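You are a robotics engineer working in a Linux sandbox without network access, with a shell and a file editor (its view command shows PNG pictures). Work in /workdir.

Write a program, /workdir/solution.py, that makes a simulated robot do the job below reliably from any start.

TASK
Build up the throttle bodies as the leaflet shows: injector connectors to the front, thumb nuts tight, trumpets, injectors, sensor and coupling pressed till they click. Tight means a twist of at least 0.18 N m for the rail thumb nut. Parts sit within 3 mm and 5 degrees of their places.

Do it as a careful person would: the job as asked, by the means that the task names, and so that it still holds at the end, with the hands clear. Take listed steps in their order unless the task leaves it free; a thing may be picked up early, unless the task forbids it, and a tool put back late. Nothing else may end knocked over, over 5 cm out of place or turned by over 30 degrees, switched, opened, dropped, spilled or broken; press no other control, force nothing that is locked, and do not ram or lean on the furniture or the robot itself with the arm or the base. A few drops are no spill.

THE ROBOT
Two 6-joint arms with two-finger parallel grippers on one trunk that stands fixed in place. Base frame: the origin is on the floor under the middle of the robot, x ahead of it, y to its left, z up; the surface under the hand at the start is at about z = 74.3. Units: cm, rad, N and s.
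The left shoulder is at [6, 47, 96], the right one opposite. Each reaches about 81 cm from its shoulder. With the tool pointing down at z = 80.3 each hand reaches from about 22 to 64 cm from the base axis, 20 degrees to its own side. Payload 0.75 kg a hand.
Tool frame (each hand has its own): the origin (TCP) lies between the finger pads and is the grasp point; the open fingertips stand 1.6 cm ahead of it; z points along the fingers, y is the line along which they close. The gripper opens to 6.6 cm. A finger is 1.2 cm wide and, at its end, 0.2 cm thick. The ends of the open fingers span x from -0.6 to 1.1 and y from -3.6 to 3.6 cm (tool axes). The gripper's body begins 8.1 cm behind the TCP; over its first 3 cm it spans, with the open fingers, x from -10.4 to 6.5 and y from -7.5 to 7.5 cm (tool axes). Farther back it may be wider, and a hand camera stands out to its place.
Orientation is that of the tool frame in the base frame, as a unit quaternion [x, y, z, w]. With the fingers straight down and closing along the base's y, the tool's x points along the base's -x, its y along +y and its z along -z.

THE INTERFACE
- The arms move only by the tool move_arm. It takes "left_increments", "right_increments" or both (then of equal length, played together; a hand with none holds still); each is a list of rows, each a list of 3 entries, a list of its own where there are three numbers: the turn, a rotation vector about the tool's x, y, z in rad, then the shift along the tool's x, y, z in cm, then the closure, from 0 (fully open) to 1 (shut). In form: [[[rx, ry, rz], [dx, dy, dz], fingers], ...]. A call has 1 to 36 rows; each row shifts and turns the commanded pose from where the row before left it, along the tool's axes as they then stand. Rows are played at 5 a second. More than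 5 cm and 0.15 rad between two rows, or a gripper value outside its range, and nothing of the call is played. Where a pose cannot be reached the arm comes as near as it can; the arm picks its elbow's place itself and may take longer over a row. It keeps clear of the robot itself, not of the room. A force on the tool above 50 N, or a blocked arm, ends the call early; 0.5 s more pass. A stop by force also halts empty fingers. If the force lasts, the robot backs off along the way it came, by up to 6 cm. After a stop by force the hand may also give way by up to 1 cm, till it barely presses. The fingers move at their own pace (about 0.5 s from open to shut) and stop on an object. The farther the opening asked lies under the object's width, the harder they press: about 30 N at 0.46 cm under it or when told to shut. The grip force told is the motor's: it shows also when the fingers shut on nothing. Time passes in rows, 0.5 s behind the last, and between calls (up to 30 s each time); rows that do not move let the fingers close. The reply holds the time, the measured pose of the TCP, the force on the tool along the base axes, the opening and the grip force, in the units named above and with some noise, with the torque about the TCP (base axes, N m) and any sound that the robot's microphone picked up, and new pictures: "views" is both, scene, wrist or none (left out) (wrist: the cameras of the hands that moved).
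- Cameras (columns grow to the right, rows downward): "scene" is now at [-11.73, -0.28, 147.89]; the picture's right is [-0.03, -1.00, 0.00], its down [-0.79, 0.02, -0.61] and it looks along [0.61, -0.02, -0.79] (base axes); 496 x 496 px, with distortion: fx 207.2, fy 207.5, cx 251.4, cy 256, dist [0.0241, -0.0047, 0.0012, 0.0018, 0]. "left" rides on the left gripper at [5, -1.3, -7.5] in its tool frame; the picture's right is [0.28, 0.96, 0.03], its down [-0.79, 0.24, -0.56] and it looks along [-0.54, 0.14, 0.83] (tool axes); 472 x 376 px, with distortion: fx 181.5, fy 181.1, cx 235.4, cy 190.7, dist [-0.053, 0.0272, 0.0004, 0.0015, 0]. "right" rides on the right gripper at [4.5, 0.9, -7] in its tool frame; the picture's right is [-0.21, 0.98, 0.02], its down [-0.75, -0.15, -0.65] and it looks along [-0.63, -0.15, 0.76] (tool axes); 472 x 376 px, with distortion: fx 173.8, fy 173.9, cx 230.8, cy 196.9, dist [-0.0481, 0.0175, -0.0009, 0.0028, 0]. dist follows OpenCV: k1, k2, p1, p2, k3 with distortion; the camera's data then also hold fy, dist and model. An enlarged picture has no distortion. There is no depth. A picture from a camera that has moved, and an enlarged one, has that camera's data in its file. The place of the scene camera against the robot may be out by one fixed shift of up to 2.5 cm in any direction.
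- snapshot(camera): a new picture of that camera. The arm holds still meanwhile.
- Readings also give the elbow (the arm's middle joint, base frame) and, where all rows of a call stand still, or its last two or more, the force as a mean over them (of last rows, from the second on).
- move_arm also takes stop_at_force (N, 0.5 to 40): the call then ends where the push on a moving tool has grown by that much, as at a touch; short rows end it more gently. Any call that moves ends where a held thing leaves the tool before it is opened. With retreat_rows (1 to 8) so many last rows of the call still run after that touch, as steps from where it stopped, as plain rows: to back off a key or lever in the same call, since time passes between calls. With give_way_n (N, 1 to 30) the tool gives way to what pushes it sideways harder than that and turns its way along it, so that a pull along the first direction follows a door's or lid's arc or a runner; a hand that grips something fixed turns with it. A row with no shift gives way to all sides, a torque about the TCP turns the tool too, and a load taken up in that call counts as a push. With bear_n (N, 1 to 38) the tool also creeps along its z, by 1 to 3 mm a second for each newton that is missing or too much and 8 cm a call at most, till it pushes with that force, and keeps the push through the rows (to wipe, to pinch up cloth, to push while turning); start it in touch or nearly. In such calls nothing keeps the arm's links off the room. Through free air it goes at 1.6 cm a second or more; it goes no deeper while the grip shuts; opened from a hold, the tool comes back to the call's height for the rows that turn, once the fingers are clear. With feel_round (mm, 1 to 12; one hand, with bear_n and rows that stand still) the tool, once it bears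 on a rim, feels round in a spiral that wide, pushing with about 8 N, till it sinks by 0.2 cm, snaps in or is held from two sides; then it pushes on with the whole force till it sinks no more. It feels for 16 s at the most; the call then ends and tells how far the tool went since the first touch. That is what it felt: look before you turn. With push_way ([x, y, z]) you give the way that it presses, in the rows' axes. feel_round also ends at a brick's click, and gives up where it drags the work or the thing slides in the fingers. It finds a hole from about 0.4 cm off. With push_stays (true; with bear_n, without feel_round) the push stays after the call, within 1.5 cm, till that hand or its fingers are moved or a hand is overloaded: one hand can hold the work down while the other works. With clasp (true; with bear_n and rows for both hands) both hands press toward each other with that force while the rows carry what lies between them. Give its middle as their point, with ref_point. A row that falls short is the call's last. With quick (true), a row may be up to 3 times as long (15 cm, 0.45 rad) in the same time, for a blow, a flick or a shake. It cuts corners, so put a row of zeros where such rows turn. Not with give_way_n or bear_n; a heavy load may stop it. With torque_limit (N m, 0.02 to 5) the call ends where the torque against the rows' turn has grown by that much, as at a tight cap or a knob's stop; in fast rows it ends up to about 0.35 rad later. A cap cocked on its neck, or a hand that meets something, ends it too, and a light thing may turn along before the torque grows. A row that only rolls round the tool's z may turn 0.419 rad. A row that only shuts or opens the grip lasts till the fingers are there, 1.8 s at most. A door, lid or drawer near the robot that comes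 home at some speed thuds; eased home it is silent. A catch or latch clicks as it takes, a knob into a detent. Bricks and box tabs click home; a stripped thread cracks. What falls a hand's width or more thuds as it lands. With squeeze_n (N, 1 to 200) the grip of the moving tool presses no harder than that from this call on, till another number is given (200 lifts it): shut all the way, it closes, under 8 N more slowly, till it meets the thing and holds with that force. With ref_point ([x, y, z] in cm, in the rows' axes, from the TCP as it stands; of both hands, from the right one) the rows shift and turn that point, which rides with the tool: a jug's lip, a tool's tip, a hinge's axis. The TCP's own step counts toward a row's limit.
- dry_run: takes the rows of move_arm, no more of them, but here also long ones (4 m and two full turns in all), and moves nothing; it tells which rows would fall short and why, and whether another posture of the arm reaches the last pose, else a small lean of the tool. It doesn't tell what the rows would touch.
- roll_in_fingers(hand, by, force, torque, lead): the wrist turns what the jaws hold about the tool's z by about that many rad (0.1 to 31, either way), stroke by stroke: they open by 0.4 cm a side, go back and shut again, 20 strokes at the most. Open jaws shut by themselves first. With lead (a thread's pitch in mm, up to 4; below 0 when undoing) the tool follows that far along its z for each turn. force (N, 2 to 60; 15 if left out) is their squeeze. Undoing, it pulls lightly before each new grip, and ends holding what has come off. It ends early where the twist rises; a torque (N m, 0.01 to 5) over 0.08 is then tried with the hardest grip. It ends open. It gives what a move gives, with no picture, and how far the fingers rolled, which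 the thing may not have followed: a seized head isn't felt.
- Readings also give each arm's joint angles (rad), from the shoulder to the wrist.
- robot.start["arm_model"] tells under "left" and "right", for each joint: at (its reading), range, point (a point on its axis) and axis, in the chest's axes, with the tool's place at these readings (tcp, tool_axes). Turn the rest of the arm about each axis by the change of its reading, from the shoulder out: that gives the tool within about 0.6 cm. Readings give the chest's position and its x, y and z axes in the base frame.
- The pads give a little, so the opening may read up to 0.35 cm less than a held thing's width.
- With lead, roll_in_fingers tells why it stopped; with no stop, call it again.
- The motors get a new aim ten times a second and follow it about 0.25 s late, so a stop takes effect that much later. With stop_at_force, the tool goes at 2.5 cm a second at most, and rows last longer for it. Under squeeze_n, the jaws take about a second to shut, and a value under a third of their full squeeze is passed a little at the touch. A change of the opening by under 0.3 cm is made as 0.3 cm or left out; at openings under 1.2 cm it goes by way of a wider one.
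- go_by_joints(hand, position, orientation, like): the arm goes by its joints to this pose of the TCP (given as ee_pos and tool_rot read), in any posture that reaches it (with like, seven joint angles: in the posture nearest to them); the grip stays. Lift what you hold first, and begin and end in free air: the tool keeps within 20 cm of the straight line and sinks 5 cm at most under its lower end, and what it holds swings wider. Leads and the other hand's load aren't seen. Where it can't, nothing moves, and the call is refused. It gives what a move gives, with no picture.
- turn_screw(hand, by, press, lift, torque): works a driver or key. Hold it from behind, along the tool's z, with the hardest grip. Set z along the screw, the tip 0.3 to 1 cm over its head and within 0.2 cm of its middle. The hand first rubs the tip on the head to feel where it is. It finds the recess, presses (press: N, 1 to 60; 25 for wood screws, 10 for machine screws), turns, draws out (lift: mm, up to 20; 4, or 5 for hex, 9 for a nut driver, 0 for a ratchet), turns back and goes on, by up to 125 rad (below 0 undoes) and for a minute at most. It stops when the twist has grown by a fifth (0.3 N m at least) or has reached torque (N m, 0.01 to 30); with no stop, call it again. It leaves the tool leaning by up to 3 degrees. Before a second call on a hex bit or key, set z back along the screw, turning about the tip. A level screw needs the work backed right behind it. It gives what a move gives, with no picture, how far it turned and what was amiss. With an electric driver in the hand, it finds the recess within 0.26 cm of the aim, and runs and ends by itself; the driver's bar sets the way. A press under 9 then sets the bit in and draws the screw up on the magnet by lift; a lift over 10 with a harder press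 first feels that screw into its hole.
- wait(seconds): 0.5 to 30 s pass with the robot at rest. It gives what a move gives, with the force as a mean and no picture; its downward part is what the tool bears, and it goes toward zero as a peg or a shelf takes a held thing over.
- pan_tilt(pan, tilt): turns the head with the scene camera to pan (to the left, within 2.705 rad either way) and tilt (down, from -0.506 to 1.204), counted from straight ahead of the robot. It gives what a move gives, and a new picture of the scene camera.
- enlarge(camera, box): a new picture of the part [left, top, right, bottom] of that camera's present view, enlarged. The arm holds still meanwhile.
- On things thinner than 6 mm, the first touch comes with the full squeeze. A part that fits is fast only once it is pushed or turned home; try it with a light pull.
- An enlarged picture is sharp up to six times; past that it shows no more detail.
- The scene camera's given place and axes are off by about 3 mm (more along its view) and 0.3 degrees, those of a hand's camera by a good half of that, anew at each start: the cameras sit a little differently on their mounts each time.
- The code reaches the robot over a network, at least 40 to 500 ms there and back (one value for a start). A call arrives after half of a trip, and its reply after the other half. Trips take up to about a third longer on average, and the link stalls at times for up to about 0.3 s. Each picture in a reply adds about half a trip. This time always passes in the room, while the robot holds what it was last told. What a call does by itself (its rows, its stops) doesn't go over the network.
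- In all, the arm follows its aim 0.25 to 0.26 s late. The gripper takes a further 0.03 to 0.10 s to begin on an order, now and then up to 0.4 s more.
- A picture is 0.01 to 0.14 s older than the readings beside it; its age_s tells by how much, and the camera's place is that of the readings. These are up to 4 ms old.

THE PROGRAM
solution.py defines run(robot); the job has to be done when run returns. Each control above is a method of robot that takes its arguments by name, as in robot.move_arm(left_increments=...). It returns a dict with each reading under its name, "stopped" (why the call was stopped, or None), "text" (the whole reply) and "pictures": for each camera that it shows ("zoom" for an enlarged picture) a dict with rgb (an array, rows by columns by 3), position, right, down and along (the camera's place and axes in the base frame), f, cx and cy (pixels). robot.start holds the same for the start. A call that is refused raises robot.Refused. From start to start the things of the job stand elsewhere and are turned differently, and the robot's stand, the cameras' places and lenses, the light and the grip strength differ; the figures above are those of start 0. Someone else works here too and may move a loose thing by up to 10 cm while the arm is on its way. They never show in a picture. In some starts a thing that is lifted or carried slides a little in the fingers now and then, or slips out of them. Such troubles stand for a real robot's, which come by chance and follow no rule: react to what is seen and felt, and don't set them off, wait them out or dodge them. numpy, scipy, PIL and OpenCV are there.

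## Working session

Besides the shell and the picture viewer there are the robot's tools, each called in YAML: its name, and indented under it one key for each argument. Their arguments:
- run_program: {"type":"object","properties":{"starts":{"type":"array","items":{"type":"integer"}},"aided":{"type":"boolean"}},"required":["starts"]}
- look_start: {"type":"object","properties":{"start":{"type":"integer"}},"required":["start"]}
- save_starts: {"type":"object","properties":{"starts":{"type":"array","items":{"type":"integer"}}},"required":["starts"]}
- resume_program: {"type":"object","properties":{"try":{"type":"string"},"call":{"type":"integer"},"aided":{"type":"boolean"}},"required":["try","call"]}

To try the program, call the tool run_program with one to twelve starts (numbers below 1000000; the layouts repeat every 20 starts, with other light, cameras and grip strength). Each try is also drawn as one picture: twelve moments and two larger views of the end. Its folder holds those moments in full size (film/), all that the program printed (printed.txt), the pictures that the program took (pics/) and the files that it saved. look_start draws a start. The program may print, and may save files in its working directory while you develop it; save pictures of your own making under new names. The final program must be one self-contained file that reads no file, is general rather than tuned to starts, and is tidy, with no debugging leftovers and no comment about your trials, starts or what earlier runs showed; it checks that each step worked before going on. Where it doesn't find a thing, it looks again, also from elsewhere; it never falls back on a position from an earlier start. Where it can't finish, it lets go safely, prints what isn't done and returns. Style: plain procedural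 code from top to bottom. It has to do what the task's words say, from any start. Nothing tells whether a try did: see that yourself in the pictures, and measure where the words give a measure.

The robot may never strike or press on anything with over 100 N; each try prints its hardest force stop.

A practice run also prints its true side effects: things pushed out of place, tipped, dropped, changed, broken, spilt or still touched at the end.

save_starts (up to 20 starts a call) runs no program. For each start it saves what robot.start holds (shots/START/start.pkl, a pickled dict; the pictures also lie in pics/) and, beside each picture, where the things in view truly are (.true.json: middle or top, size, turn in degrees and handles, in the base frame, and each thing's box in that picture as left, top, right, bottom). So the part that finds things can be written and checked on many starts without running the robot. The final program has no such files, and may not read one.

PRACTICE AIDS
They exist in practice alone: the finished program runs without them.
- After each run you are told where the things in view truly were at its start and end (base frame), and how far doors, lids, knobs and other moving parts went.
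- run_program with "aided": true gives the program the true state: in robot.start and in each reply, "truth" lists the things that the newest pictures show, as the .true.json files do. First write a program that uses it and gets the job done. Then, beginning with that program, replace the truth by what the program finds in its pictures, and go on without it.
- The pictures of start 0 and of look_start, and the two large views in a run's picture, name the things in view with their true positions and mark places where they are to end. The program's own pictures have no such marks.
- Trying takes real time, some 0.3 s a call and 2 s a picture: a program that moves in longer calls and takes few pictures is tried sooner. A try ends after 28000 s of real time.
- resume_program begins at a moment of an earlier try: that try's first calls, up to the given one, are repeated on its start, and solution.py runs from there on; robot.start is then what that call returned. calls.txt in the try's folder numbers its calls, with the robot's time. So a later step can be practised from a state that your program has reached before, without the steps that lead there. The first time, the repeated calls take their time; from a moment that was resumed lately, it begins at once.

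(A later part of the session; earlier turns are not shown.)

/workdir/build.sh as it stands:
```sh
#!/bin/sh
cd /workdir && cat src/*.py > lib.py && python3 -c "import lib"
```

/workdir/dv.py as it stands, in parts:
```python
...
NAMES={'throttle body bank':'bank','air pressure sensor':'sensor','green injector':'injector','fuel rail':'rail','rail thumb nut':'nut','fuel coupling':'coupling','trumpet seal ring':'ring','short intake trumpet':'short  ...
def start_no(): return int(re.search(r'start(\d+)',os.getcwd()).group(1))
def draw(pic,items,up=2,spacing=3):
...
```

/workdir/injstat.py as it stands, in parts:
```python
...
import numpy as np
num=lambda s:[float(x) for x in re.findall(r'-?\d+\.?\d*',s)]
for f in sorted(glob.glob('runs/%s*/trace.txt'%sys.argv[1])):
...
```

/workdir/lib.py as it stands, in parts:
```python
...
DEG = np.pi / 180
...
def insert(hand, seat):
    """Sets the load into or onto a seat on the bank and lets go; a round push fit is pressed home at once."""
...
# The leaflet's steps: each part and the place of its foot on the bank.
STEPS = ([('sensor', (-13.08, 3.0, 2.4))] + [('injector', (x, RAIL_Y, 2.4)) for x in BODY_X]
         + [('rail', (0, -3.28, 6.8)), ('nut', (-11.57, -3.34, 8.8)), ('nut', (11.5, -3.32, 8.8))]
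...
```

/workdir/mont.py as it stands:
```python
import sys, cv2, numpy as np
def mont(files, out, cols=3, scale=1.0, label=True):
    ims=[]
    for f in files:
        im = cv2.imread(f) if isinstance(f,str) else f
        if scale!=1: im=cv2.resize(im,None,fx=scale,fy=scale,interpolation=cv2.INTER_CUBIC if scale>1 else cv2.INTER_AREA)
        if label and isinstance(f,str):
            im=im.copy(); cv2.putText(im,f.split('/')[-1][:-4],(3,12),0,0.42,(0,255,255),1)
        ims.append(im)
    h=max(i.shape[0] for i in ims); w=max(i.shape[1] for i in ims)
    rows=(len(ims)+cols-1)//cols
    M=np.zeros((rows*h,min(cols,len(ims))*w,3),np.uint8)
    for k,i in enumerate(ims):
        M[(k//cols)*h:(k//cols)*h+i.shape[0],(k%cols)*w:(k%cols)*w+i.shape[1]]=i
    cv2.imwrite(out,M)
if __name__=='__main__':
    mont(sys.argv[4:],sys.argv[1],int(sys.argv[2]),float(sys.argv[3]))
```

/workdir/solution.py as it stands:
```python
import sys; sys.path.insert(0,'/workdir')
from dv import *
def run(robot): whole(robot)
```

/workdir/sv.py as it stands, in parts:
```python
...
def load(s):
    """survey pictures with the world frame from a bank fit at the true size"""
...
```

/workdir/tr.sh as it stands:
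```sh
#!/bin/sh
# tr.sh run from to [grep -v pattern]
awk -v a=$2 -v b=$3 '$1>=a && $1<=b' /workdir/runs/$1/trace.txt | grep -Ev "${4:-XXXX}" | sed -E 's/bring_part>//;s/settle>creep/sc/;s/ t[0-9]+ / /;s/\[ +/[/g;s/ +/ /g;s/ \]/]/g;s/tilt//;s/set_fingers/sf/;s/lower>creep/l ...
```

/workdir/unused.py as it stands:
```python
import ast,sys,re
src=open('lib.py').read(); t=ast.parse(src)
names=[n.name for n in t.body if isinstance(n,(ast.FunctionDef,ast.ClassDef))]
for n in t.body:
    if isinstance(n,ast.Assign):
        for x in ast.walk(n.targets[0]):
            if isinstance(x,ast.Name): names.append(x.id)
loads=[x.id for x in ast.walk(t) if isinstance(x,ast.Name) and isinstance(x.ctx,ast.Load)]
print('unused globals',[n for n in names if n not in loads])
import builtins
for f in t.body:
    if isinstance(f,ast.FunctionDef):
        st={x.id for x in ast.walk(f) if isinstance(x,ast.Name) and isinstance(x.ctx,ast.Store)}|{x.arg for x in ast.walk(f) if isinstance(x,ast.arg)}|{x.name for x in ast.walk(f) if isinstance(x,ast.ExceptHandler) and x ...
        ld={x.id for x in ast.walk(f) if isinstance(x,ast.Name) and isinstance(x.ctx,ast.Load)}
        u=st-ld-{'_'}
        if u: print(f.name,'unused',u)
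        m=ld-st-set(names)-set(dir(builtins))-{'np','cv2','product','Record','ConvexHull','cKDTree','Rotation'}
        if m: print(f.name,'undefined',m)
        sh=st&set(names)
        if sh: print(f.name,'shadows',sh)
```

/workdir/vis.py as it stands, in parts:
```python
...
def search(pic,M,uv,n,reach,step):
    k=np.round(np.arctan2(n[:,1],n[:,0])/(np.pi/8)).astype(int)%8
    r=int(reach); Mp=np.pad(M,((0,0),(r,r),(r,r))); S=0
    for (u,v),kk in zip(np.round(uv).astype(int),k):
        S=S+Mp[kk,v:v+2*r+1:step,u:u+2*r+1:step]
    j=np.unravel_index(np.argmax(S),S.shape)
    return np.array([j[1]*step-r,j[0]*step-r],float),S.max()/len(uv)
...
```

```bash
cd /workdir; ./tr.sh 082_start440 353 432 'EVENT|see_bank|travel|dab>sc|line_up|see_load' | cut -c1-100 | tail -32; python3 -c "
from dv import *
print(pickle.load(open('runs/082_start440/log.pkl','rb'))['states']['-2'][1]['scale'])"; ./tr.sh 082_start441 545 564 'EVENT|see_bank|travel' | cut -c1-120
```

```text
391 dab>lo l sensor p[-13.03 3.01 3.52] [0.2 0.4] yaw29.9 F[-6 11 14] gap2.03 g32.8 T-0.1 
392 insert>dab>relax l sensor p[-13.1 2.99 3.54] [0.4 0.5] yaw29.9 F[-1 2 -1] gap2.03 g33.0 T-0.02 
397 dab>sc l sensor p[-13.02 2.74 4.14] [0. 0.] yaw30.0 F[-2 3 1] gap2.03 g32.4 T-0.04 
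398 dab>sc l sensor p[-12.94 2.83 4.03] [-0.3 -0.3] yaw30.0 F[-3 5 2] gap2.03 g33.5 T-0.04 
399 dab>sc l sensor p[-12.66 3.03 4.07] [-0.7 -0.8] yaw29.9 F[0 0 2] gap2.03 g32.9 T-0.05 
400 dab>sc l sensor p[-12.75 2.95 4.08] [-1. -0.2] yaw30.0 F[-1 2 2] gap2.03 g33.3 T-0.03 
401 dab>lo l sensor p[-12.91 3.02 3.81] [-0.4 -0.6] yaw30.0 F[-2 4 1] gap2.03 g33.0 T0.01 
402 dab>lo l sensor p[-12.98 2.95 3.64] [-0.1 -0.3] yaw30.0 F[-3 4 4] gap2.03 g32.8 T-0.04 
403 dab>lo l sensor p[-12.98 2.96 3.65] [-0.1 -0.3] yaw30.1 F[-5 8 8] gap2.03 g32.7 T-0.1 
404 dab>lo l sensor p[-12.93 3.06 3.62] [-0.6 -0.4] yaw30.3 F[-4 10 21] gap2.03 g33.1 T-0.05 
405 insert>dab>relax l sensor p[-12.96 3.05 3.64] [-0.7 0.] yaw30.3 F[-1 2 5] gap2.03 g32.7 T0.0 
410 dab>sc l sensor p[-13.04 2.89 4.36] [-0.6 -0.1] yaw30.4 F[0 -1 2] gap2.03 g32.7 T-0.03 
411 dab>sc l sensor p[-12.94 3.06 4.13] [-0.7 -0.8] yaw29.9 F[1 0 3] gap2.03 g33.0 T-0.01 
412 dab>lo l sensor p[-13.11 2.92 3.63] [-0.2 -0.2] yaw29.8 F[-2 4 1] gap2.03 g32.7 T0.01 
413 dab>lo l sensor p[-13.14 2.94 3.52] [-0.2 -0.2] yaw30.0 F[-2 4 5] gap2.03 g33.0 T-0.03 
414 dab>lo l sensor p[-13.11 3.04 2.98] [-0.3 -0.3] yaw30.1 F[-1 3 4] gap2.03 g33.2 T-0.06 
415 dab>lo l sensor p[-13.1 3.06 2.68] [-0.3 -0.2] yaw30.3 F[-2 4 10] gap2.03 g33.2 T-0.01 
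416 insert>dab>relax l sensor p[-13.11 3.07 2.69] [-0.3 -0.2] yaw30.2 F[1 -2 3] gap2.03 g32.9 T0.03 
418 insert>strain l sensor p[-13.29 3.03 2.64] [1.3 0.2] yaw30.7 F[2 -3 7] gap2.03 g33.1 T-0.11 
419 insert>strain l sensor p[-13.3 3.02 2.63] [1.3 0.2] yaw30.7 F[1 -2 9] gap2.03 g32.9 T-0.03 
420 insert>strain l sensor p[-13.31 3. 2.62] [1.3 0.2] yaw30.7 F[-1 1 11] gap2.03 g32.8 T-0.05 
421 insert>strain l sensor p[-13.32 2.99 2.62] [1.4 0.2] yaw30.8 F[0 0 13] gap2.03 g32.6 T-0.02 
422 insert>strain l sensor p[-13.31 3.01 2.6] [1.3 0.2] yaw30.8 F[0 0 18] gap2.03 g32.8 T-0.05 
423 insert>strain l sensor p[-13.29 3.01 2.59] [1.3 0.1] yaw30.8 F[2 -2 23] gap2.03 g33.1 T-0.12 
424 insert>strain l sensor p[-13.33 3. 2.57] [1.3 0.1] yaw30.8 F[-1 0 25] gap2.03 g32.8 T-0.07 
425 insert>strain l sensor p[-13.3 2.98 2.49] [1.5 -0.] yaw30.8 F[2 -3 27] gap2.03 g33.8 T-0.1 snap
426 insert>strain>relax l sensor p[-13.32 2.99 2.53] [1.3 0.1] yaw31.1 F[-2 3 2] gap2.03 g33.0 T-0.0
427 insert>sf l sensor p[-13.32 3.01 2.53] [1.3 0.1] yaw31.1 F[-2 3 0] gap3.43 g0.1 T0.0 
428 insert>draw_off>relax l sensor p[-13.3 3.02 2.51] [1.3 0.] yaw31.1 F[0 1 1] gap3.43 g0.1 T-0.05 
429 insert>draw_off>sf l - p[-13.22 3.05 3.81] [7.9 0.3] yaw179.6 F[0 0 0] gap3.43 g0.0 T-0.05 
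430 insert>draw_off>creep l - p[-13.52 3.14 7.08] [8.1 0.7] yaw179.7 F[3 -4 -2] gap3.43 g0.1 T0.03 
430 MARK 0
0.9890476462215704
547 SEE see_load l injector [0.04 -0. 0.03 -0.04 -0.02 -0.26] q 0.76
548 dab>sc l injector p[-7.3 -3.33 3.96] [-1.9 -0.7] yaw-0.3 F[2 -3 2] gap1.39 g32.6 T0.06 
549 dab>lo l injector p[-7.24 -3.24 3.79] [-1.9 -1.] yaw-0.4 F[1 -2 4] gap1.39 g32.9 T0.02 
550 dab>lo l injector p[-7.27 -3.35 3.37] [-2.1 -0.5] yaw-0.4 F[2 -2 3] gap1.39 g32.6 T0.02 
551 dab>lo l injector p[-7.29 -3.33 3.19] [-2. -0.5] yaw-0.4 F[-2 7 4] gap1.39 g33.0 T0.0 
552 dab>lo l injector p[-7.34 -3.28 2.71] [-1.7 -0.9] yaw-0.2 F[-2 5 3] gap0.76 g32.7 T0.06 
553 insert>dab>relax l injector p[-7.34 -3.27 2.66] [-1.6 -0.5] yaw-0.4 F[1 -4 -4] gap0.76 g33.1 T0.02 snap
554 insert>sf l injector p[-7.27 -3.26 2.66] [-1.8 -0.6] yaw-0.4 F[1 -4 0] gap2.45 g0.1 T0.01 
555 insert>draw_off>relax l injector p[-7.47 -3.29 2.65] [-1.4 -0.4] yaw-0.6 F[-1 0 -2] gap2.45 g0.1 T-0.05 
556 insert>draw_off>sf l - p[-7.57 -3.29 6.5] [-4.6 11.1] yaw-74.2 F[1 -4 -1] gap2.45 g0.1 T0.03 
557 insert>draw_off>creep l - p[-7.61 -3.45 9.87] [-3.6 11.6] yaw-73.8 F[1 0 -4] gap2.45 g0.0 T-0.02 
563 SEE inspect r injector [0.07 0.17 -1.71 0.09 0.49 -5.26] q 0.76
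563 SITS injector [-7.39 -3.23 2.21] [0.1 0.5] -5.3
```

```bash
cd /workdir && python3 - <<'E'
import re
s=open('lib.py').read()
for n in ('see_bank','move_bank','close_up','bank_in'):
    m=re.search(r'^def %s\(.*?(?=^def |^# -)'%n,s,re.S|re.M); print(m.group(0).rstrip()); print()
E
grep 'SEE see_bank' runs/082_start440/trace.txt | awk '$1>200 && $1<432' | sed -E 's/ +/ /g' | cut -c1-90 | head -24
```

```text
def see_bank(hand):
    """Fits the bank afresh as this hand's camera has it, which is steadily a little off from the head's.

    If little of it shows, the head's camera has to confirm that it has not moved.
    """
    offsets, picture = job.arms[hand].offsets, close_up(hand, job.bank)
    guess = job.surveyed @ nudge(np.median(offsets or np.zeros((1, 6)), 0), 5 * UP)
    spread = np.array([1, 1, 0.5, 0.02, 0.02, 0.05]) / (3 if offsets else 1)
    pose, score = match(picture, 'bank', [guess], 0.1, spread)
    if score < SURE + 0.08 or not offsets:
        for way in circle(0.9, 1):
            other, better = match(picture, 'bank', [shift(*way) @ guess], 0.6, spread * (3, 3, 1, 1, 1, 1))
            if better > score + 0.02:
                pose, score = other, better
    if score > SURE:
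        offsets.append(step_of(inverse(job.surveyed) @ pose, 5 * UP))
    elif score < SURE - 0.1:
        seen, score = bank_in(close_up('scene', job.bank))
        if score < SURE - 0.1 or norm((seen - job.surveyed)[:2, 3]) > 0.8:
            raise Trouble('the bank is not where it was')
        pose = guess if offsets else pose
    move_bank(pose)

def move_bank(pose):
    for thing in job.things:
        if thing.seat is not None:
            thing.pose = pose @ thing.seat

def close_up(camera, thing, margin=0.6):
    return screen(zoom(camera, centre_of(thing), shape_of(thing.kind).radius + margin), thing)

def bank_in(view):
    """The bank's pose and score in a picture of the head camera."""
    return match(screen(view, job.bank), 'bank', [level(job.bank.pose)], 2, [2, 2, 0.05, 0.002, 0.002, 0.1])

215 SEE see_bank l bank [-0.47 -0.66 0. -0.04 0.49 0.64] q 0.61
215 SEE see_bank l bank [-1.34 -1.16 0. -0.04 0.48 0.64] q 0.61
215 SEE see_bank l bank [-0.47 -1.66 0. -0.04 0.49 0.64] q 0.6
215 SEE see_bank l bank [ 0.39 -1.16 0.01 -0.03 0.53 0.64] q 0.6
215 SEE see_bank l bank [ 0.4 -0.16 -0. -0.04 0.46 0.64] q 0.61
215 SEE see_bank l bank [-0.47 0.34 -0. -0.04 0.47 0.64] q 0.61
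215 SEE see_bank l bank [-1.34 -0.16 0. -0.05 0.47 0.64] q 0.61
224 SEE see_bank l bank [ 0.04 0.01 -0.01 -0.06 -0.03 0.02] q 0.63
242 SEE see_bank l bank [ 0.05 -0. -0.02 -0.06 -0. -0.01] q 0.63
254 SEE see_bank l bank [-0.02 0. 0.01 -0.03 -0.06 -0.01] q 0.62
264 SEE see_bank l bank [-0.01 0.02 -0.02 -0.01 -0.02 0.02] q 0.63
273 SEE see_bank l bank [ 0.03 0.03 -0. -0.02 -0.04 -0.05] q 0.64
285 SEE see_bank l bank [ 0.03 -0.01 0.02 -0.03 0. -0.03] q 0.62
302 SEE see_bank l bank [ 0. -0.01 -0.01 -0. -0.08 -0.02] q 0.63
312 SEE see_bank l bank [-0.02 -0.01 -0.01 -0.02 0. -0.08] q 0.65
323 SEE see_bank l bank [ 0. 0.01 0. -0.02 -0.08 -0.01] q 0.61
334 SEE see_bank l bank [ 0.01 0.01 -0. -0.03 -0.02 -0.06] q 0.65
351 SEE see_bank l bank [ 0. 0.01 0.01 -0.03 -0.05 0.02] q 0.64
373 SEE see_bank l bank [-0.02 -0.04 -0.01 -0. -0.06 0.07] q 0.6
384 SEE see_bank l bank [ 0.03 -0. 0.01 -0.01 -0.02 -0. ] q 0.61
395 SEE see_bank l bank [-0.01 -0.01 0. -0.03 -0.02 -0.01] q 0.62
408 SEE see_bank l bank [ 0.01 -0.04 0.01 -0.02 -0.01 0. ] q 0.64
```

```bash
cd /workdir && ls runs/*/trace.txt | cut -c6-8 | uniq -c | tr '\n' ' '; cat > senstat.py <<'E'
import glob,re,sys,pickle
sys.path.insert(0,'/workdir')
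from dv import *
num=lambda s:[float(x) for x in re.findall(r'-?\d+\.?\d*',s)]
R=[]
for f in sorted(glob.glob('runs/*/trace.txt')):
    if int(f[5:8])<int(sys.argv[1]): continue
    try: sc=pickle.load(open(f[:-9]+'log.pkl','rb'))['states']['-2'][1]['scale']
    except Exception as e: continue
    L=[l for l in open(f).read().split('\n') if 'EVENT' not in l]
    D=[i for i,l in enumerate(L) if 'dab>relax' in l and 'sensor p[' in l]
    if not D: continue
    i=D[-1]; k=next((k for k in range(i+1,i+4) if 'p[' in L[k]),None)
    if k is None or 'SEE see_load' not in L[i+1]: continue
    p=num(L[k][L[k].index('p['):]); j=next((j for j in range(k,len(L)) if ' - p[' in L[j]),None)
    if j is None: continue
    t=num(L[j][L[j].index('p['):])
    R.append((int(f[5:8]),int(re.search(r'start(\d+)',f).group(1)),len(D),p[0]+13.08*sc,p[1]-3*sc,p[2]-2.4*sc,t[3],t[4],t[5]%360,sc))
R=np.array(R); print(len(R)); print('mean',R[:,3:6].mean(0),'std',R[:,3:6].std(0)); print('dabs',np.bincount(R[:,2].astype(int)))
print(R[R[:,2]>3])
A=np.c_[np.ones(len(R)),R[:,6]/20,R[:,7]/20,np.sin(R[:,8]*DEG),(R[:,9]-.96)/.03]
for c in (3,4):
    x=np.linalg.lstsq(A,R[:,c],rcond=None)[0]; print(x,(R[:,c]-A@x).std().round(3))
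E
python3 senstat.py 49
```

```text
      1 017       1 018       1 019       1 020       1 021       1 022       1 023       1 024       1 025       1 026       1 027       1 028       2 030       4 032       2 033       1 034       1 035       1 036       1 037       1 038       8 039       1 040       1 041       8 042       6 043       6 044       1 045       1 046       1 047      12 048      12 049       1 051       1 052       1 053      12 054       1 055       6 056       6 057       8 058       1 060       1 062      12 063       1 064       1 065       1 066       1 067       1 068      12 069       1 070       1 071       1 072       1 073      12 082 40
mean [-0.05  0.06  0.15] std [0.09 0.05 0.1 ]
dabs [ 0 28  8  0  1  0  0  1  0  0  1  0  0  0  0  0  1]
[[ 54.   262.    10.    -0.05   0.03   0.12   0.5   -0.   344.9    0.97]
 [ 54.   280.     4.    -0.17   0.09   0.26   6.    -4.1  149.5    0.99]
 [ 63.   343.     7.    -0.04   0.04   0.12   4.7   -0.3  359.4    0.96]
 [ 82.   440.    16.    -0.35   0.06   0.27   7.9    0.3  179.6    0.99]]
[-0.06  0.04  0.01 -0.02 -0.02] 0.088
[ 0.05  0.05  0.02 -0.   -0.  ] 0.051
```

```bash
cd /workdir && python3 - <<'E'
import glob,re
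n=0
for f in sorted(glob.glob('runs/*/trace.txt')):
    if int(f[5:8])<48: continue
    ev=[];out=[];full=False
    for l in open(f):
        if 'EVENT' in l:
            ev+=[w[0] for w in re.findall('snap|pop|click',l)]
        if 'MARK' in l:
            m=l.split()[-1]; s=''.join(ev); ev=[]
            exp='s' if m in('0','1','2','3','7','11','12','13') else ''
            if s!=exp: out.append(f'{m}:{s or "-"}')
            full|=m=='13'
    n+=full
    if out: print(f[5:17],' '.join(out))
print(n)
E
grep -h EVENT runs/082_start441/trace.txt | cut -d' ' -f2- | cut -c1-140 | sort | uniq -c | sort -rn | head
```

```text
048_start241 12:-
048_start245 3:-
048_start246 13:-
048_start249 3:-
048_start254 13:-
048_start258 13:-
049_start265 0:-
049_start266 3:-
049_start271 3:sps
054_start268 3:spspspsps
054_start272 13:-
054_start273 3:sps
056_start277 11:sps 13:-
056_start285 13:-
057_start277 11:-
060_start300 3:ss
062_start318 r:ss
063_start342 1:sps
069_start352 13:-
069_start354 3:-
069_start360 3:sps
082_start441 1:sps 2:spspspspspspspsps 3:sps
82
     18 EVENT move_arm {'heard': 'snap'} 
     10 EVENT move_arm {'heard': 'pop'} 
      1 EVENT move_arm {'stopped in row 7 (right hand)': 'the torque grew by the amount asked; the commanded pose is now the measured one'} stopped 
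      1 EVENT move_arm {'stopped in row 6 (left hand)': 'the torque grew by the amount asked; the commanded pose is now the measured one'} stopped i
```

```bash
cd /workdir && sed -i "s/('sensor', (-13.08, 3.0, 2.4))/('sensor', (-13.13, 3.05, 2.4))/" src/j_run.py && ./build.sh && grep -n '13\.13\|13\.08' lib.py | cut -c1-110; cat src/a_geometry.py src/f_survey.py
```

```text
1934:STEPS = ([('sensor', (-13.13, 3.05, 2.4))] + [('injector', (x, RAIL_Y, 2.4)) for x in BODY_X]
"""Builds up the throttle body bank as its leaflet shows. Units: cm, rad, N; poses are 4 x 4 matrices.

The head camera finds the things, both arms are calibrated on the bank, and the hand cameras guide every grasp and
every fit by matching the shapes below to the pictures. World frame: the base frame as the head camera has it.
"""
from itertools import product
from types import SimpleNamespace as Record

import cv2
import numpy as np
from scipy.spatial import ConvexHull, cKDTree
from scipy.spatial.transform import Rotation

HANDS = ('left', 'right')
DEG = np.pi / 180
UP = np.array([0, 0, 1.0])
norm = np.linalg.norm
job = Record()


class Trouble(Exception):
    """A step did not come off."""


# ---------------------------------------------------------------- poses

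def shift(x=0.0, y=0.0, z=0.0):
    pose = np.eye(4)
    pose[:3, 3] = x, y, z
    return pose


def turn(x=0.0, y=0.0, z=0.0):
    pose = np.eye(4)
    pose[:3, :3] = cv2.Rodrigues(np.array([x, y, z], float))[0]
    return pose


def frame(axes, origin):
    pose = shift(*origin)
    pose[:3, :3] = axes
    return pose


def inverse(pose):
    return frame(pose[:3, :3].T, -pose[:3, :3].T @ pose[:3, 3])


def apply(pose, points):
    return np.asarray(points, float) @ pose[:3, :3].T + pose[:3, 3]


def nudge(step, pivot):
    """The motion that turns by step[3:] about the pivot and shifts by step[:3]."""
    return shift(*(pivot + step[:3])) @ turn(*step[3:]) @ shift(*-pivot)


def step_of(motion, pivot=np.zeros(3)):
    """The inverse of nudge."""
    return np.r_[apply(motion, pivot) - pivot, Rotation.from_matrix(motion[:3, :3]).as_rotvec()]


def unit(vector):
    return vector / (norm(vector, axis=-1, keepdims=True) + 1e-12)


def bearing(vector):
    return np.arctan2(vector[1], vector[0])


# ---------------------------------------------------------------- finding things

# Per kind: how many there are, the colour that gives it away, and how it may lie: (tilt, roll, height, turns to try).
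LOOKS = {
    'bank': (1, 'k', [(0, 0, -3, 60), (0, 0, 0, 60), (0, 0, 3, 60)]),
    'rail': (1, 'r', [(0, 0, 0, 45), (90, 0, 0, 60)]),
    'long trumpet': (1, 'a', [(0, 0, 0, 1), (180, 0, 0, 1), (85, 0, 0, 30)]),
    'short trumpet': (2, 'b', [(0, 0, 0, 1), (180, 0, 0, 1), (83, 0, 0, 30)]),
    'ring': (3, 'o', [(0, 0, 0, 1)]),
    'injector': (3, 'g', [(0, 0, 0.6, 24), (90, 90, 0, 30), (90, -90, 0, 30)]),
    'sensor': (1, 'y', [(0, 0, 0.6, 1), (90, 0, 0, 30)]),
    'coupling': (1, 'y', [(0, 0, 0, 1), (90, 0, 0, 30)]),
    'nut': (2, 'k', [(0, 0, 0, 1), (180, 0, 0, 1), (90, 0, 0, 20)]),
}
PEGS = ('sensor', 'injector')


def things_of(kind):
    return [thing for thing in job.things if thing.kind == kind]


def loose_parts(*kinds):
    return [thing for thing in job.things if thing.seat is None and thing.kind in (kinds or LOOKS)]


def forget(thing):
    job.things = [other for other in job.things if other is not thing]


def centre_of(thing):
    return apply(thing.pose, shape_of(thing.kind).centre)


def footprint(thing):
    return apply(thing.pose, shape_of(thing.kind).cloud[::10])[:, :2]


def screen(picture, *left_out):
    """Tells a picture what may stand in the way: the other things and the hands."""
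    picture.screens = [(shape_of(thing.kind), thing.pose) for thing in job.things
                       if not any(thing is other for other in left_out)]
    if picture.camera in HANDS:
        picture.screens.append((finger_shape(finger_gap(picture.camera) - 0.1), tool_pose(picture.camera)))
    else:
        picture.screens += [(shape(finger_gap(hand)), tool_pose(hand))
                            for hand in HANDS for shape in (finger_shape, hand_shape)]
    return picture


def close_up(camera, thing, margin=0.6):
    return screen(zoom(camera, centre_of(thing), shape_of(thing.kind).radius + margin), thing)


def move_bank(pose):
    for thing in job.things:
        if thing.seat is not None:
            thing.pose = pose @ thing.seat


def level(pose):
    return shift(*pose[:2, 3], job.table) @ turn(z=bearing(pose[:, 0]))


def bank_in(view):
    """The bank's pose and score in a picture of the head camera."""
    return match(screen(view, job.bank), 'bank', [level(job.bank.pose)], 2, [2, 2, 0.05, 0.002, 0.002, 0.1])


def see_bank(hand):
    """Fits the bank afresh as this hand's camera has it, which is steadily a little off from the head's.

    If little of it shows, the head's camera has to confirm that it has not moved.
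    """
    offsets, picture = job.arms[hand].offsets, close_up(hand, job.bank)
    guess = job.surveyed @ nudge(np.median(offsets or np.zeros((1, 6)), 0), 5 * UP)
    spread = np.array([1, 1, 0.5, 0.02, 0.02, 0.05]) / (3 if offsets else 1)
    pose, score = match(picture, 'bank', [guess], 0.1, spread)
    if score < SURE + 0.08 or not offsets:
        for way in circle(0.9, 1):
            other, better = match(picture, 'bank', [shift(*way) @ guess], 0.6, spread * (3, 3, 1, 1, 1, 1))
            if better > score + 0.02:
                pose, score = other, better
    if score > SURE:
        offsets.append(step_of(inverse(job.surveyed) @ pose, 5 * UP))
    elif score < SURE - 0.1:
        seen, score = bank_in(close_up('scene', job.bank))
        if score < SURE - 0.1 or norm((seen - job.surveyed)[:2, 3]) > 0.8:
            raise Trouble('the bank is not where it was')
        pose = guess if offsets else pose
    move_bank(pose)


def resting_poses(kind, floor):
    """The poses in which a thing may lie on a floor of this height."""
    for tilt, roll, height, count in LOOKS[kind][2]:
        pose = turn(x=tilt * DEG) @ turn(z=roll * DEG) @ shift(*-shape_of(kind).centre)
        pose = shift(z=floor + height * job.scale - apply(pose, shape_of(kind).cloud)[:, 2].min()) @ pose
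        yield from (turn(z=2 * np.pi * k / count) @ pose for k in range(count))


def patches(picture, kind):
    """The places on the table that show a thing's colour where no known thing accounts for it."""
    shape, colour, eye = shape_of(kind), LOOKS[kind][1], picture.pose[:3, 3]
    mask = (colour_maps(picture)[colour] > 0.5).astype(np.uint8)
    for body, pose in picture.screens:
        points = apply(pose, body.skin[~np.isin(body.colours, list('ksS')) | (colour == 'k')])
        for pixel, far in zip(np.clip(project(picture, points), -99, 999), norm(points - eye, axis=1)):
            cv2.circle(mask, (int(pixel[0]), int(pixel[1])), int((0.3 + body.mesh / 2) * picture.f / far + 1), 0, -1)
    _, _, stats, middles = cv2.connectedComponentsWithStats(cv2.morphologyEx(mask, cv2.MORPH_CLOSE, np.ones((3, 3))))
    places = at_height(picture, middles[1:], job.table + 1)
    shares = stats[1:, 4] * (norm(places - eye, axis=1) / picture.f / shape.mesh) ** 2 / np.sum(shape.colours == colour)
    keep = (shares > 0.04) & (shares < 0.9) & (abs(places[:, :2] - (46, 0)) < (33, 72)).all(1)
    return places[keep][np.argsort(-shares[keep])][:10]


def identify(camera, kind, place):
    """Tries a kind's resting poses on a close-up of a place; gives the best one and its score."""
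    shape = shape_of(kind)
    picture = screen(zoom(camera, place, shape.radius + 2), *things_of('bank') * (kind == 'bank'))
    on_plate = kind != 'bank' and (abs(apply(inverse(job.bank.pose), place)[:2]) < (14, 5)).all()
    guesses = []
    for pose in resting_poses(kind, job.table + 0.8 * on_plate):
        middle = apply(pose, shape.skin[shape.colours == LOOKS[kind][1]].mean(0))
        guesses.append(shift(*at_height(picture, project(picture, place), middle[2]) - middle) @ pose)
    depth = 3 if kind == 'bank' else 0.1
    pose, score = match(picture, kind, guesses, min(6, 0.8 * shape.radius), [3, 3, depth, 0.004, 0.004, 0.3])
    return pose, score * plainness(picture, shape, pose)


def find_bank(views, *finds):
    """Finds the bank by its black plate, wherever it stands, unless one of the given finds is better."""
    for view in views:
        view.screens = []
    finds += tuple(identify('scene', 'bank', place) for view in views for place in patches(view, 'bank'))
    pose, score = max(finds, key=lambda find: find[1], default=(None, 0))
    if score < SURE - 0.1:
        raise Trouble('the bank is not to be seen')
    return pose


def is_known(part, eye):
    """Whether a find is just a known thing again, or one of its kind further along the line of sight."""
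    place = centre_of(part)
    return any(norm(np.cross(centre_of(thing) - eye, unit(place - eye)) if thing.kind == part.kind
                    else centre_of(thing) - place) < 1.5 for thing in job.things)


def find_parts(views, kind):
    """Adds the missing parts of a kind that these views show."""
    finds, tried = [], []
    while len(things_of(kind)) < LOOKS[kind][0]:
        for view in views:
            for place in patches(screen(view), kind):
                if all(norm(place - other) > 1 for other in tried):
                    tried.append(place)
                    pose, score = identify(view.camera, kind, place)
                    doubt = 0.08 * (place[0] > 72) + 0.04 * (pose[2, 2] < 0.9)
                    finds.append((score - doubt, Record(kind=kind, pose=pose, seat=None)))
        finds = [(score, part) for score, part in finds if score > SURE and not is_known(part, views[0].pose[:3, 3])]
        if not finds:
            return
        job.things.append(max(finds, key=lambda find: find[0])[1])


def find_rack():
    """The rack is under the injectors that stand in it."""
    feet = [part.pose[:3, 3] for part in things_of('injector') if part.pose[2, 2] > 0.9 and part.seat is None]
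    if len(feet) > 1 and not things_of('rack'):
        rack = Record(kind='rack', pose=level(shift(*np.mean(feet, 0)) @ turn(z=bearing(feet[1] - feet[0]))), seat=None)
        rack.pose, _ = match(close_up('scene', rack, 3), 'rack', [rack.pose], 4, [3, 3, 0.1, 0.004, 0.004, 0.05])
        job.things.append(rack)


def find_missing(views):
    for kind in list(LOOKS)[1:]:
        find_parts(views, kind)
        find_rack()
    return [kind for kind in LOOKS if len(things_of(kind)) < LOOKS[kind][0]]


def table_views():
    return [zoom('scene', (48, y, job.table), 28) for y in (0, 40, -40)]


def still_there(views, thing):
    """Checks a loose thing in the view that has it nearest the middle; one that is hidden there is trusted."""
    view = screen(min(views, key=lambda view: abs(project(view, centre_of(thing))[0] - view.rgb.shape[1] / 2)), thing)
    shape = shape_of(thing.kind)
    if in_view(view, shape, thing.pose, shape.skin[::5]).mean() < 0.15 or centre_of(thing)[0] < 23:
        return True
    return match(view, thing.kind, [thing.pose], 0.6, [0.5, 0.5, 0.1, 0.004, 0.004, 0.05])[1] > SURE


def survey(wanted=()):
    """Brings the list of things up to date. Where a wanted kind is short, the hands' cameras search the table too."""
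    for hand in HANDS:
        park(hand)
    views = table_views()
    pose, score = bank_in(views[0])
    if score < SURE + 0.08:
        pose = find_bank(views, (pose, score))
        pose = shift(*at_height(views[0], project(views[0], pose[:3, 3]), job.table) - pose[:3, 3]) @ pose
    job.surveyed, job.shaken = level(pose), False
    move_bank(job.surveyed)
    for part in loose_parts():
        if not any(part is arm.load for arm in job.arms.values()) and not still_there(views, part):
            forget(part)
    missing = find_missing(views)
    for (x, y), hand in product(((46, 8), (26, 18), (60, 30), (40, 56)), HANDS):
        if set(missing) & set(wanted):
            target = np.array([x, np.sign(SHOULDERS[hand][1]) * y, job.table])
            line = (target - SHOULDERS[hand])[:2]
            if job.arms[hand].load is None:
                job.arms[hand].closure = 0.0
            travel(hand, viewpoint(hand, target, bearing(line), min(norm(line), 50), 22, 0))
            missing = find_missing([zoom(hand, target, 40)])
            park(hand)
```

```bash
cd /workdir && grep -nE '#|"""' src/b_shapes.py src/c_vision.py src/e_calibrate.py | cut -d: -f3- | cut -c1-125; echo ---; grep -nE 'print\(|open\(|imwrite|imread|pickle|truth|import ' lib.py | cut -c1-130
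```

```text
# ---------------------------------------------------------------- shapes
# A lathe is (x, y, profile); a profile point is (radius, height, colour of the stretch that ends there), and a
# capital colour marks a smooth point. A block is (eight corners, colour). Colours: k black, s silver or white,
# n brown, r red, o orange, a amber, y yellow, g green, b blue.
    """Samples the edges, the outlines and the skin of a body."""
    """The tapered ends of the fingers, in the tool frame."""
    """Which of the points the shape hides from the eye, all in the shape's frame."""
    """Points and tangents of a shape's edges and of the outline that it shows to the eye."""
# ---------------------------------------------------------------- pictures
    """A camera's pose as the robot reports it."""
    """Where a camera truly is, by the calibrated errors."""
    """An enlarged picture of the ball round a point, or of a window of the camera's view."""
    """The world directions of pixels."""
    """For eight directions, how well each pixel suits an edge with that normal."""
    """How surely each pixel has each of the telling colours."""
    """Which points of a shape show: in the picture, and behind neither the shape nor one of the picture's screens."""
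    """1 for a shape in plain view, less for one of which little shows."""
    """World points, pixels and pixel normals of the edges that a shape should show."""
    """How far along each normal the likeliest edge lies, and its weight."""
    """Fits a pose to the edges in pictures. The spread tells how far it may shift along and turn about the axes.
    """
    """The pixel shift at which points collect most from their maps; a layer is (map, pixels, weight)."""
    """The turn about the camera that moves a point's image by so many pixels."""
    """The patches of the rings' colour round a place, each as points a millimetre apart on its level.
    """
    """The middle of the largest circle that a patch of rubber encloses; the given one if the patch is not closed."""
    """Looks for a ring that is out of round, as a hollow patch of its colour and size; gives its place, or None."""
    """The rail's square bar fits on any side; tells whether the nipple or a hole breaks the red of the upper one."""
    """Slides each guessed pose to where it suits best, and fits the first and the likeliest others."""
    """Looks for a thing within so many cm of some guessed poses; gives the best pose and a score from 0 to 1."""
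# ---------------------------------------------------------------- calibration
    """What a fit tells: the subject's pose before the camera, at unit size, how firmly, and how the table shows."""
    """How far a sighting is from what the values predict: bank place and turn, size, and the cameras' errors."""
    """Improves the calibration by robust least squares over all sightings."""
    """Finds the bank in a camera whose aim may be out by that angle."""
    """Finds the open fingers in their own camera, which tells how that truly sits on the hand."""
    """The tool pose that shows a target to the hand's camera, with the wrist so placed against the shoulder."""
    """Shows the bank to each hand's camera from many postures and works out where the arms truly are."""
---
6:from itertools import product
7:from types import SimpleNamespace as Record
9:import cv2
10:import numpy as np
11:from scipy.spatial import ConvexHull, cKDTree
12:from scipy.spatial.transform import Rotation
960:def footprint(thing):
1956:        for other in sorted(loose_parts(), key=lambda thing: norm(footprint(thing) - place, axis=1).min()):
1957:            if best.cost == np.inf and other is not part and distance(zone, footprint(other), 4) < 4:
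2037:        print(f'The {kind} has clicked home {spin / DEG:.0f} degrees askew and cannot be pulled off.')
2040:        print(f'No click was heard, but the {kind} is pressed fully down.')
2081:            print(f'Trying again: {trouble}')
2087:                    print(f'While recovering: {trouble}')
2125:    print('Not mounted: ' + ', '.join(kind for kind, _ in undone) if undone else 'All parts are mounted.')
```

```bash
cd /workdir; ls shots | wc -l; ls pics | grep -i leaf | head; awk 'length>120' lib.py; python3 unused.py; cp lib.py solution.py && cp lib.py final_candidate.py && md5sum solution.py
```

```text
25
unused globals ['run']
f4e434b9865c6e3028247ae7a728dca9  solution.py
```

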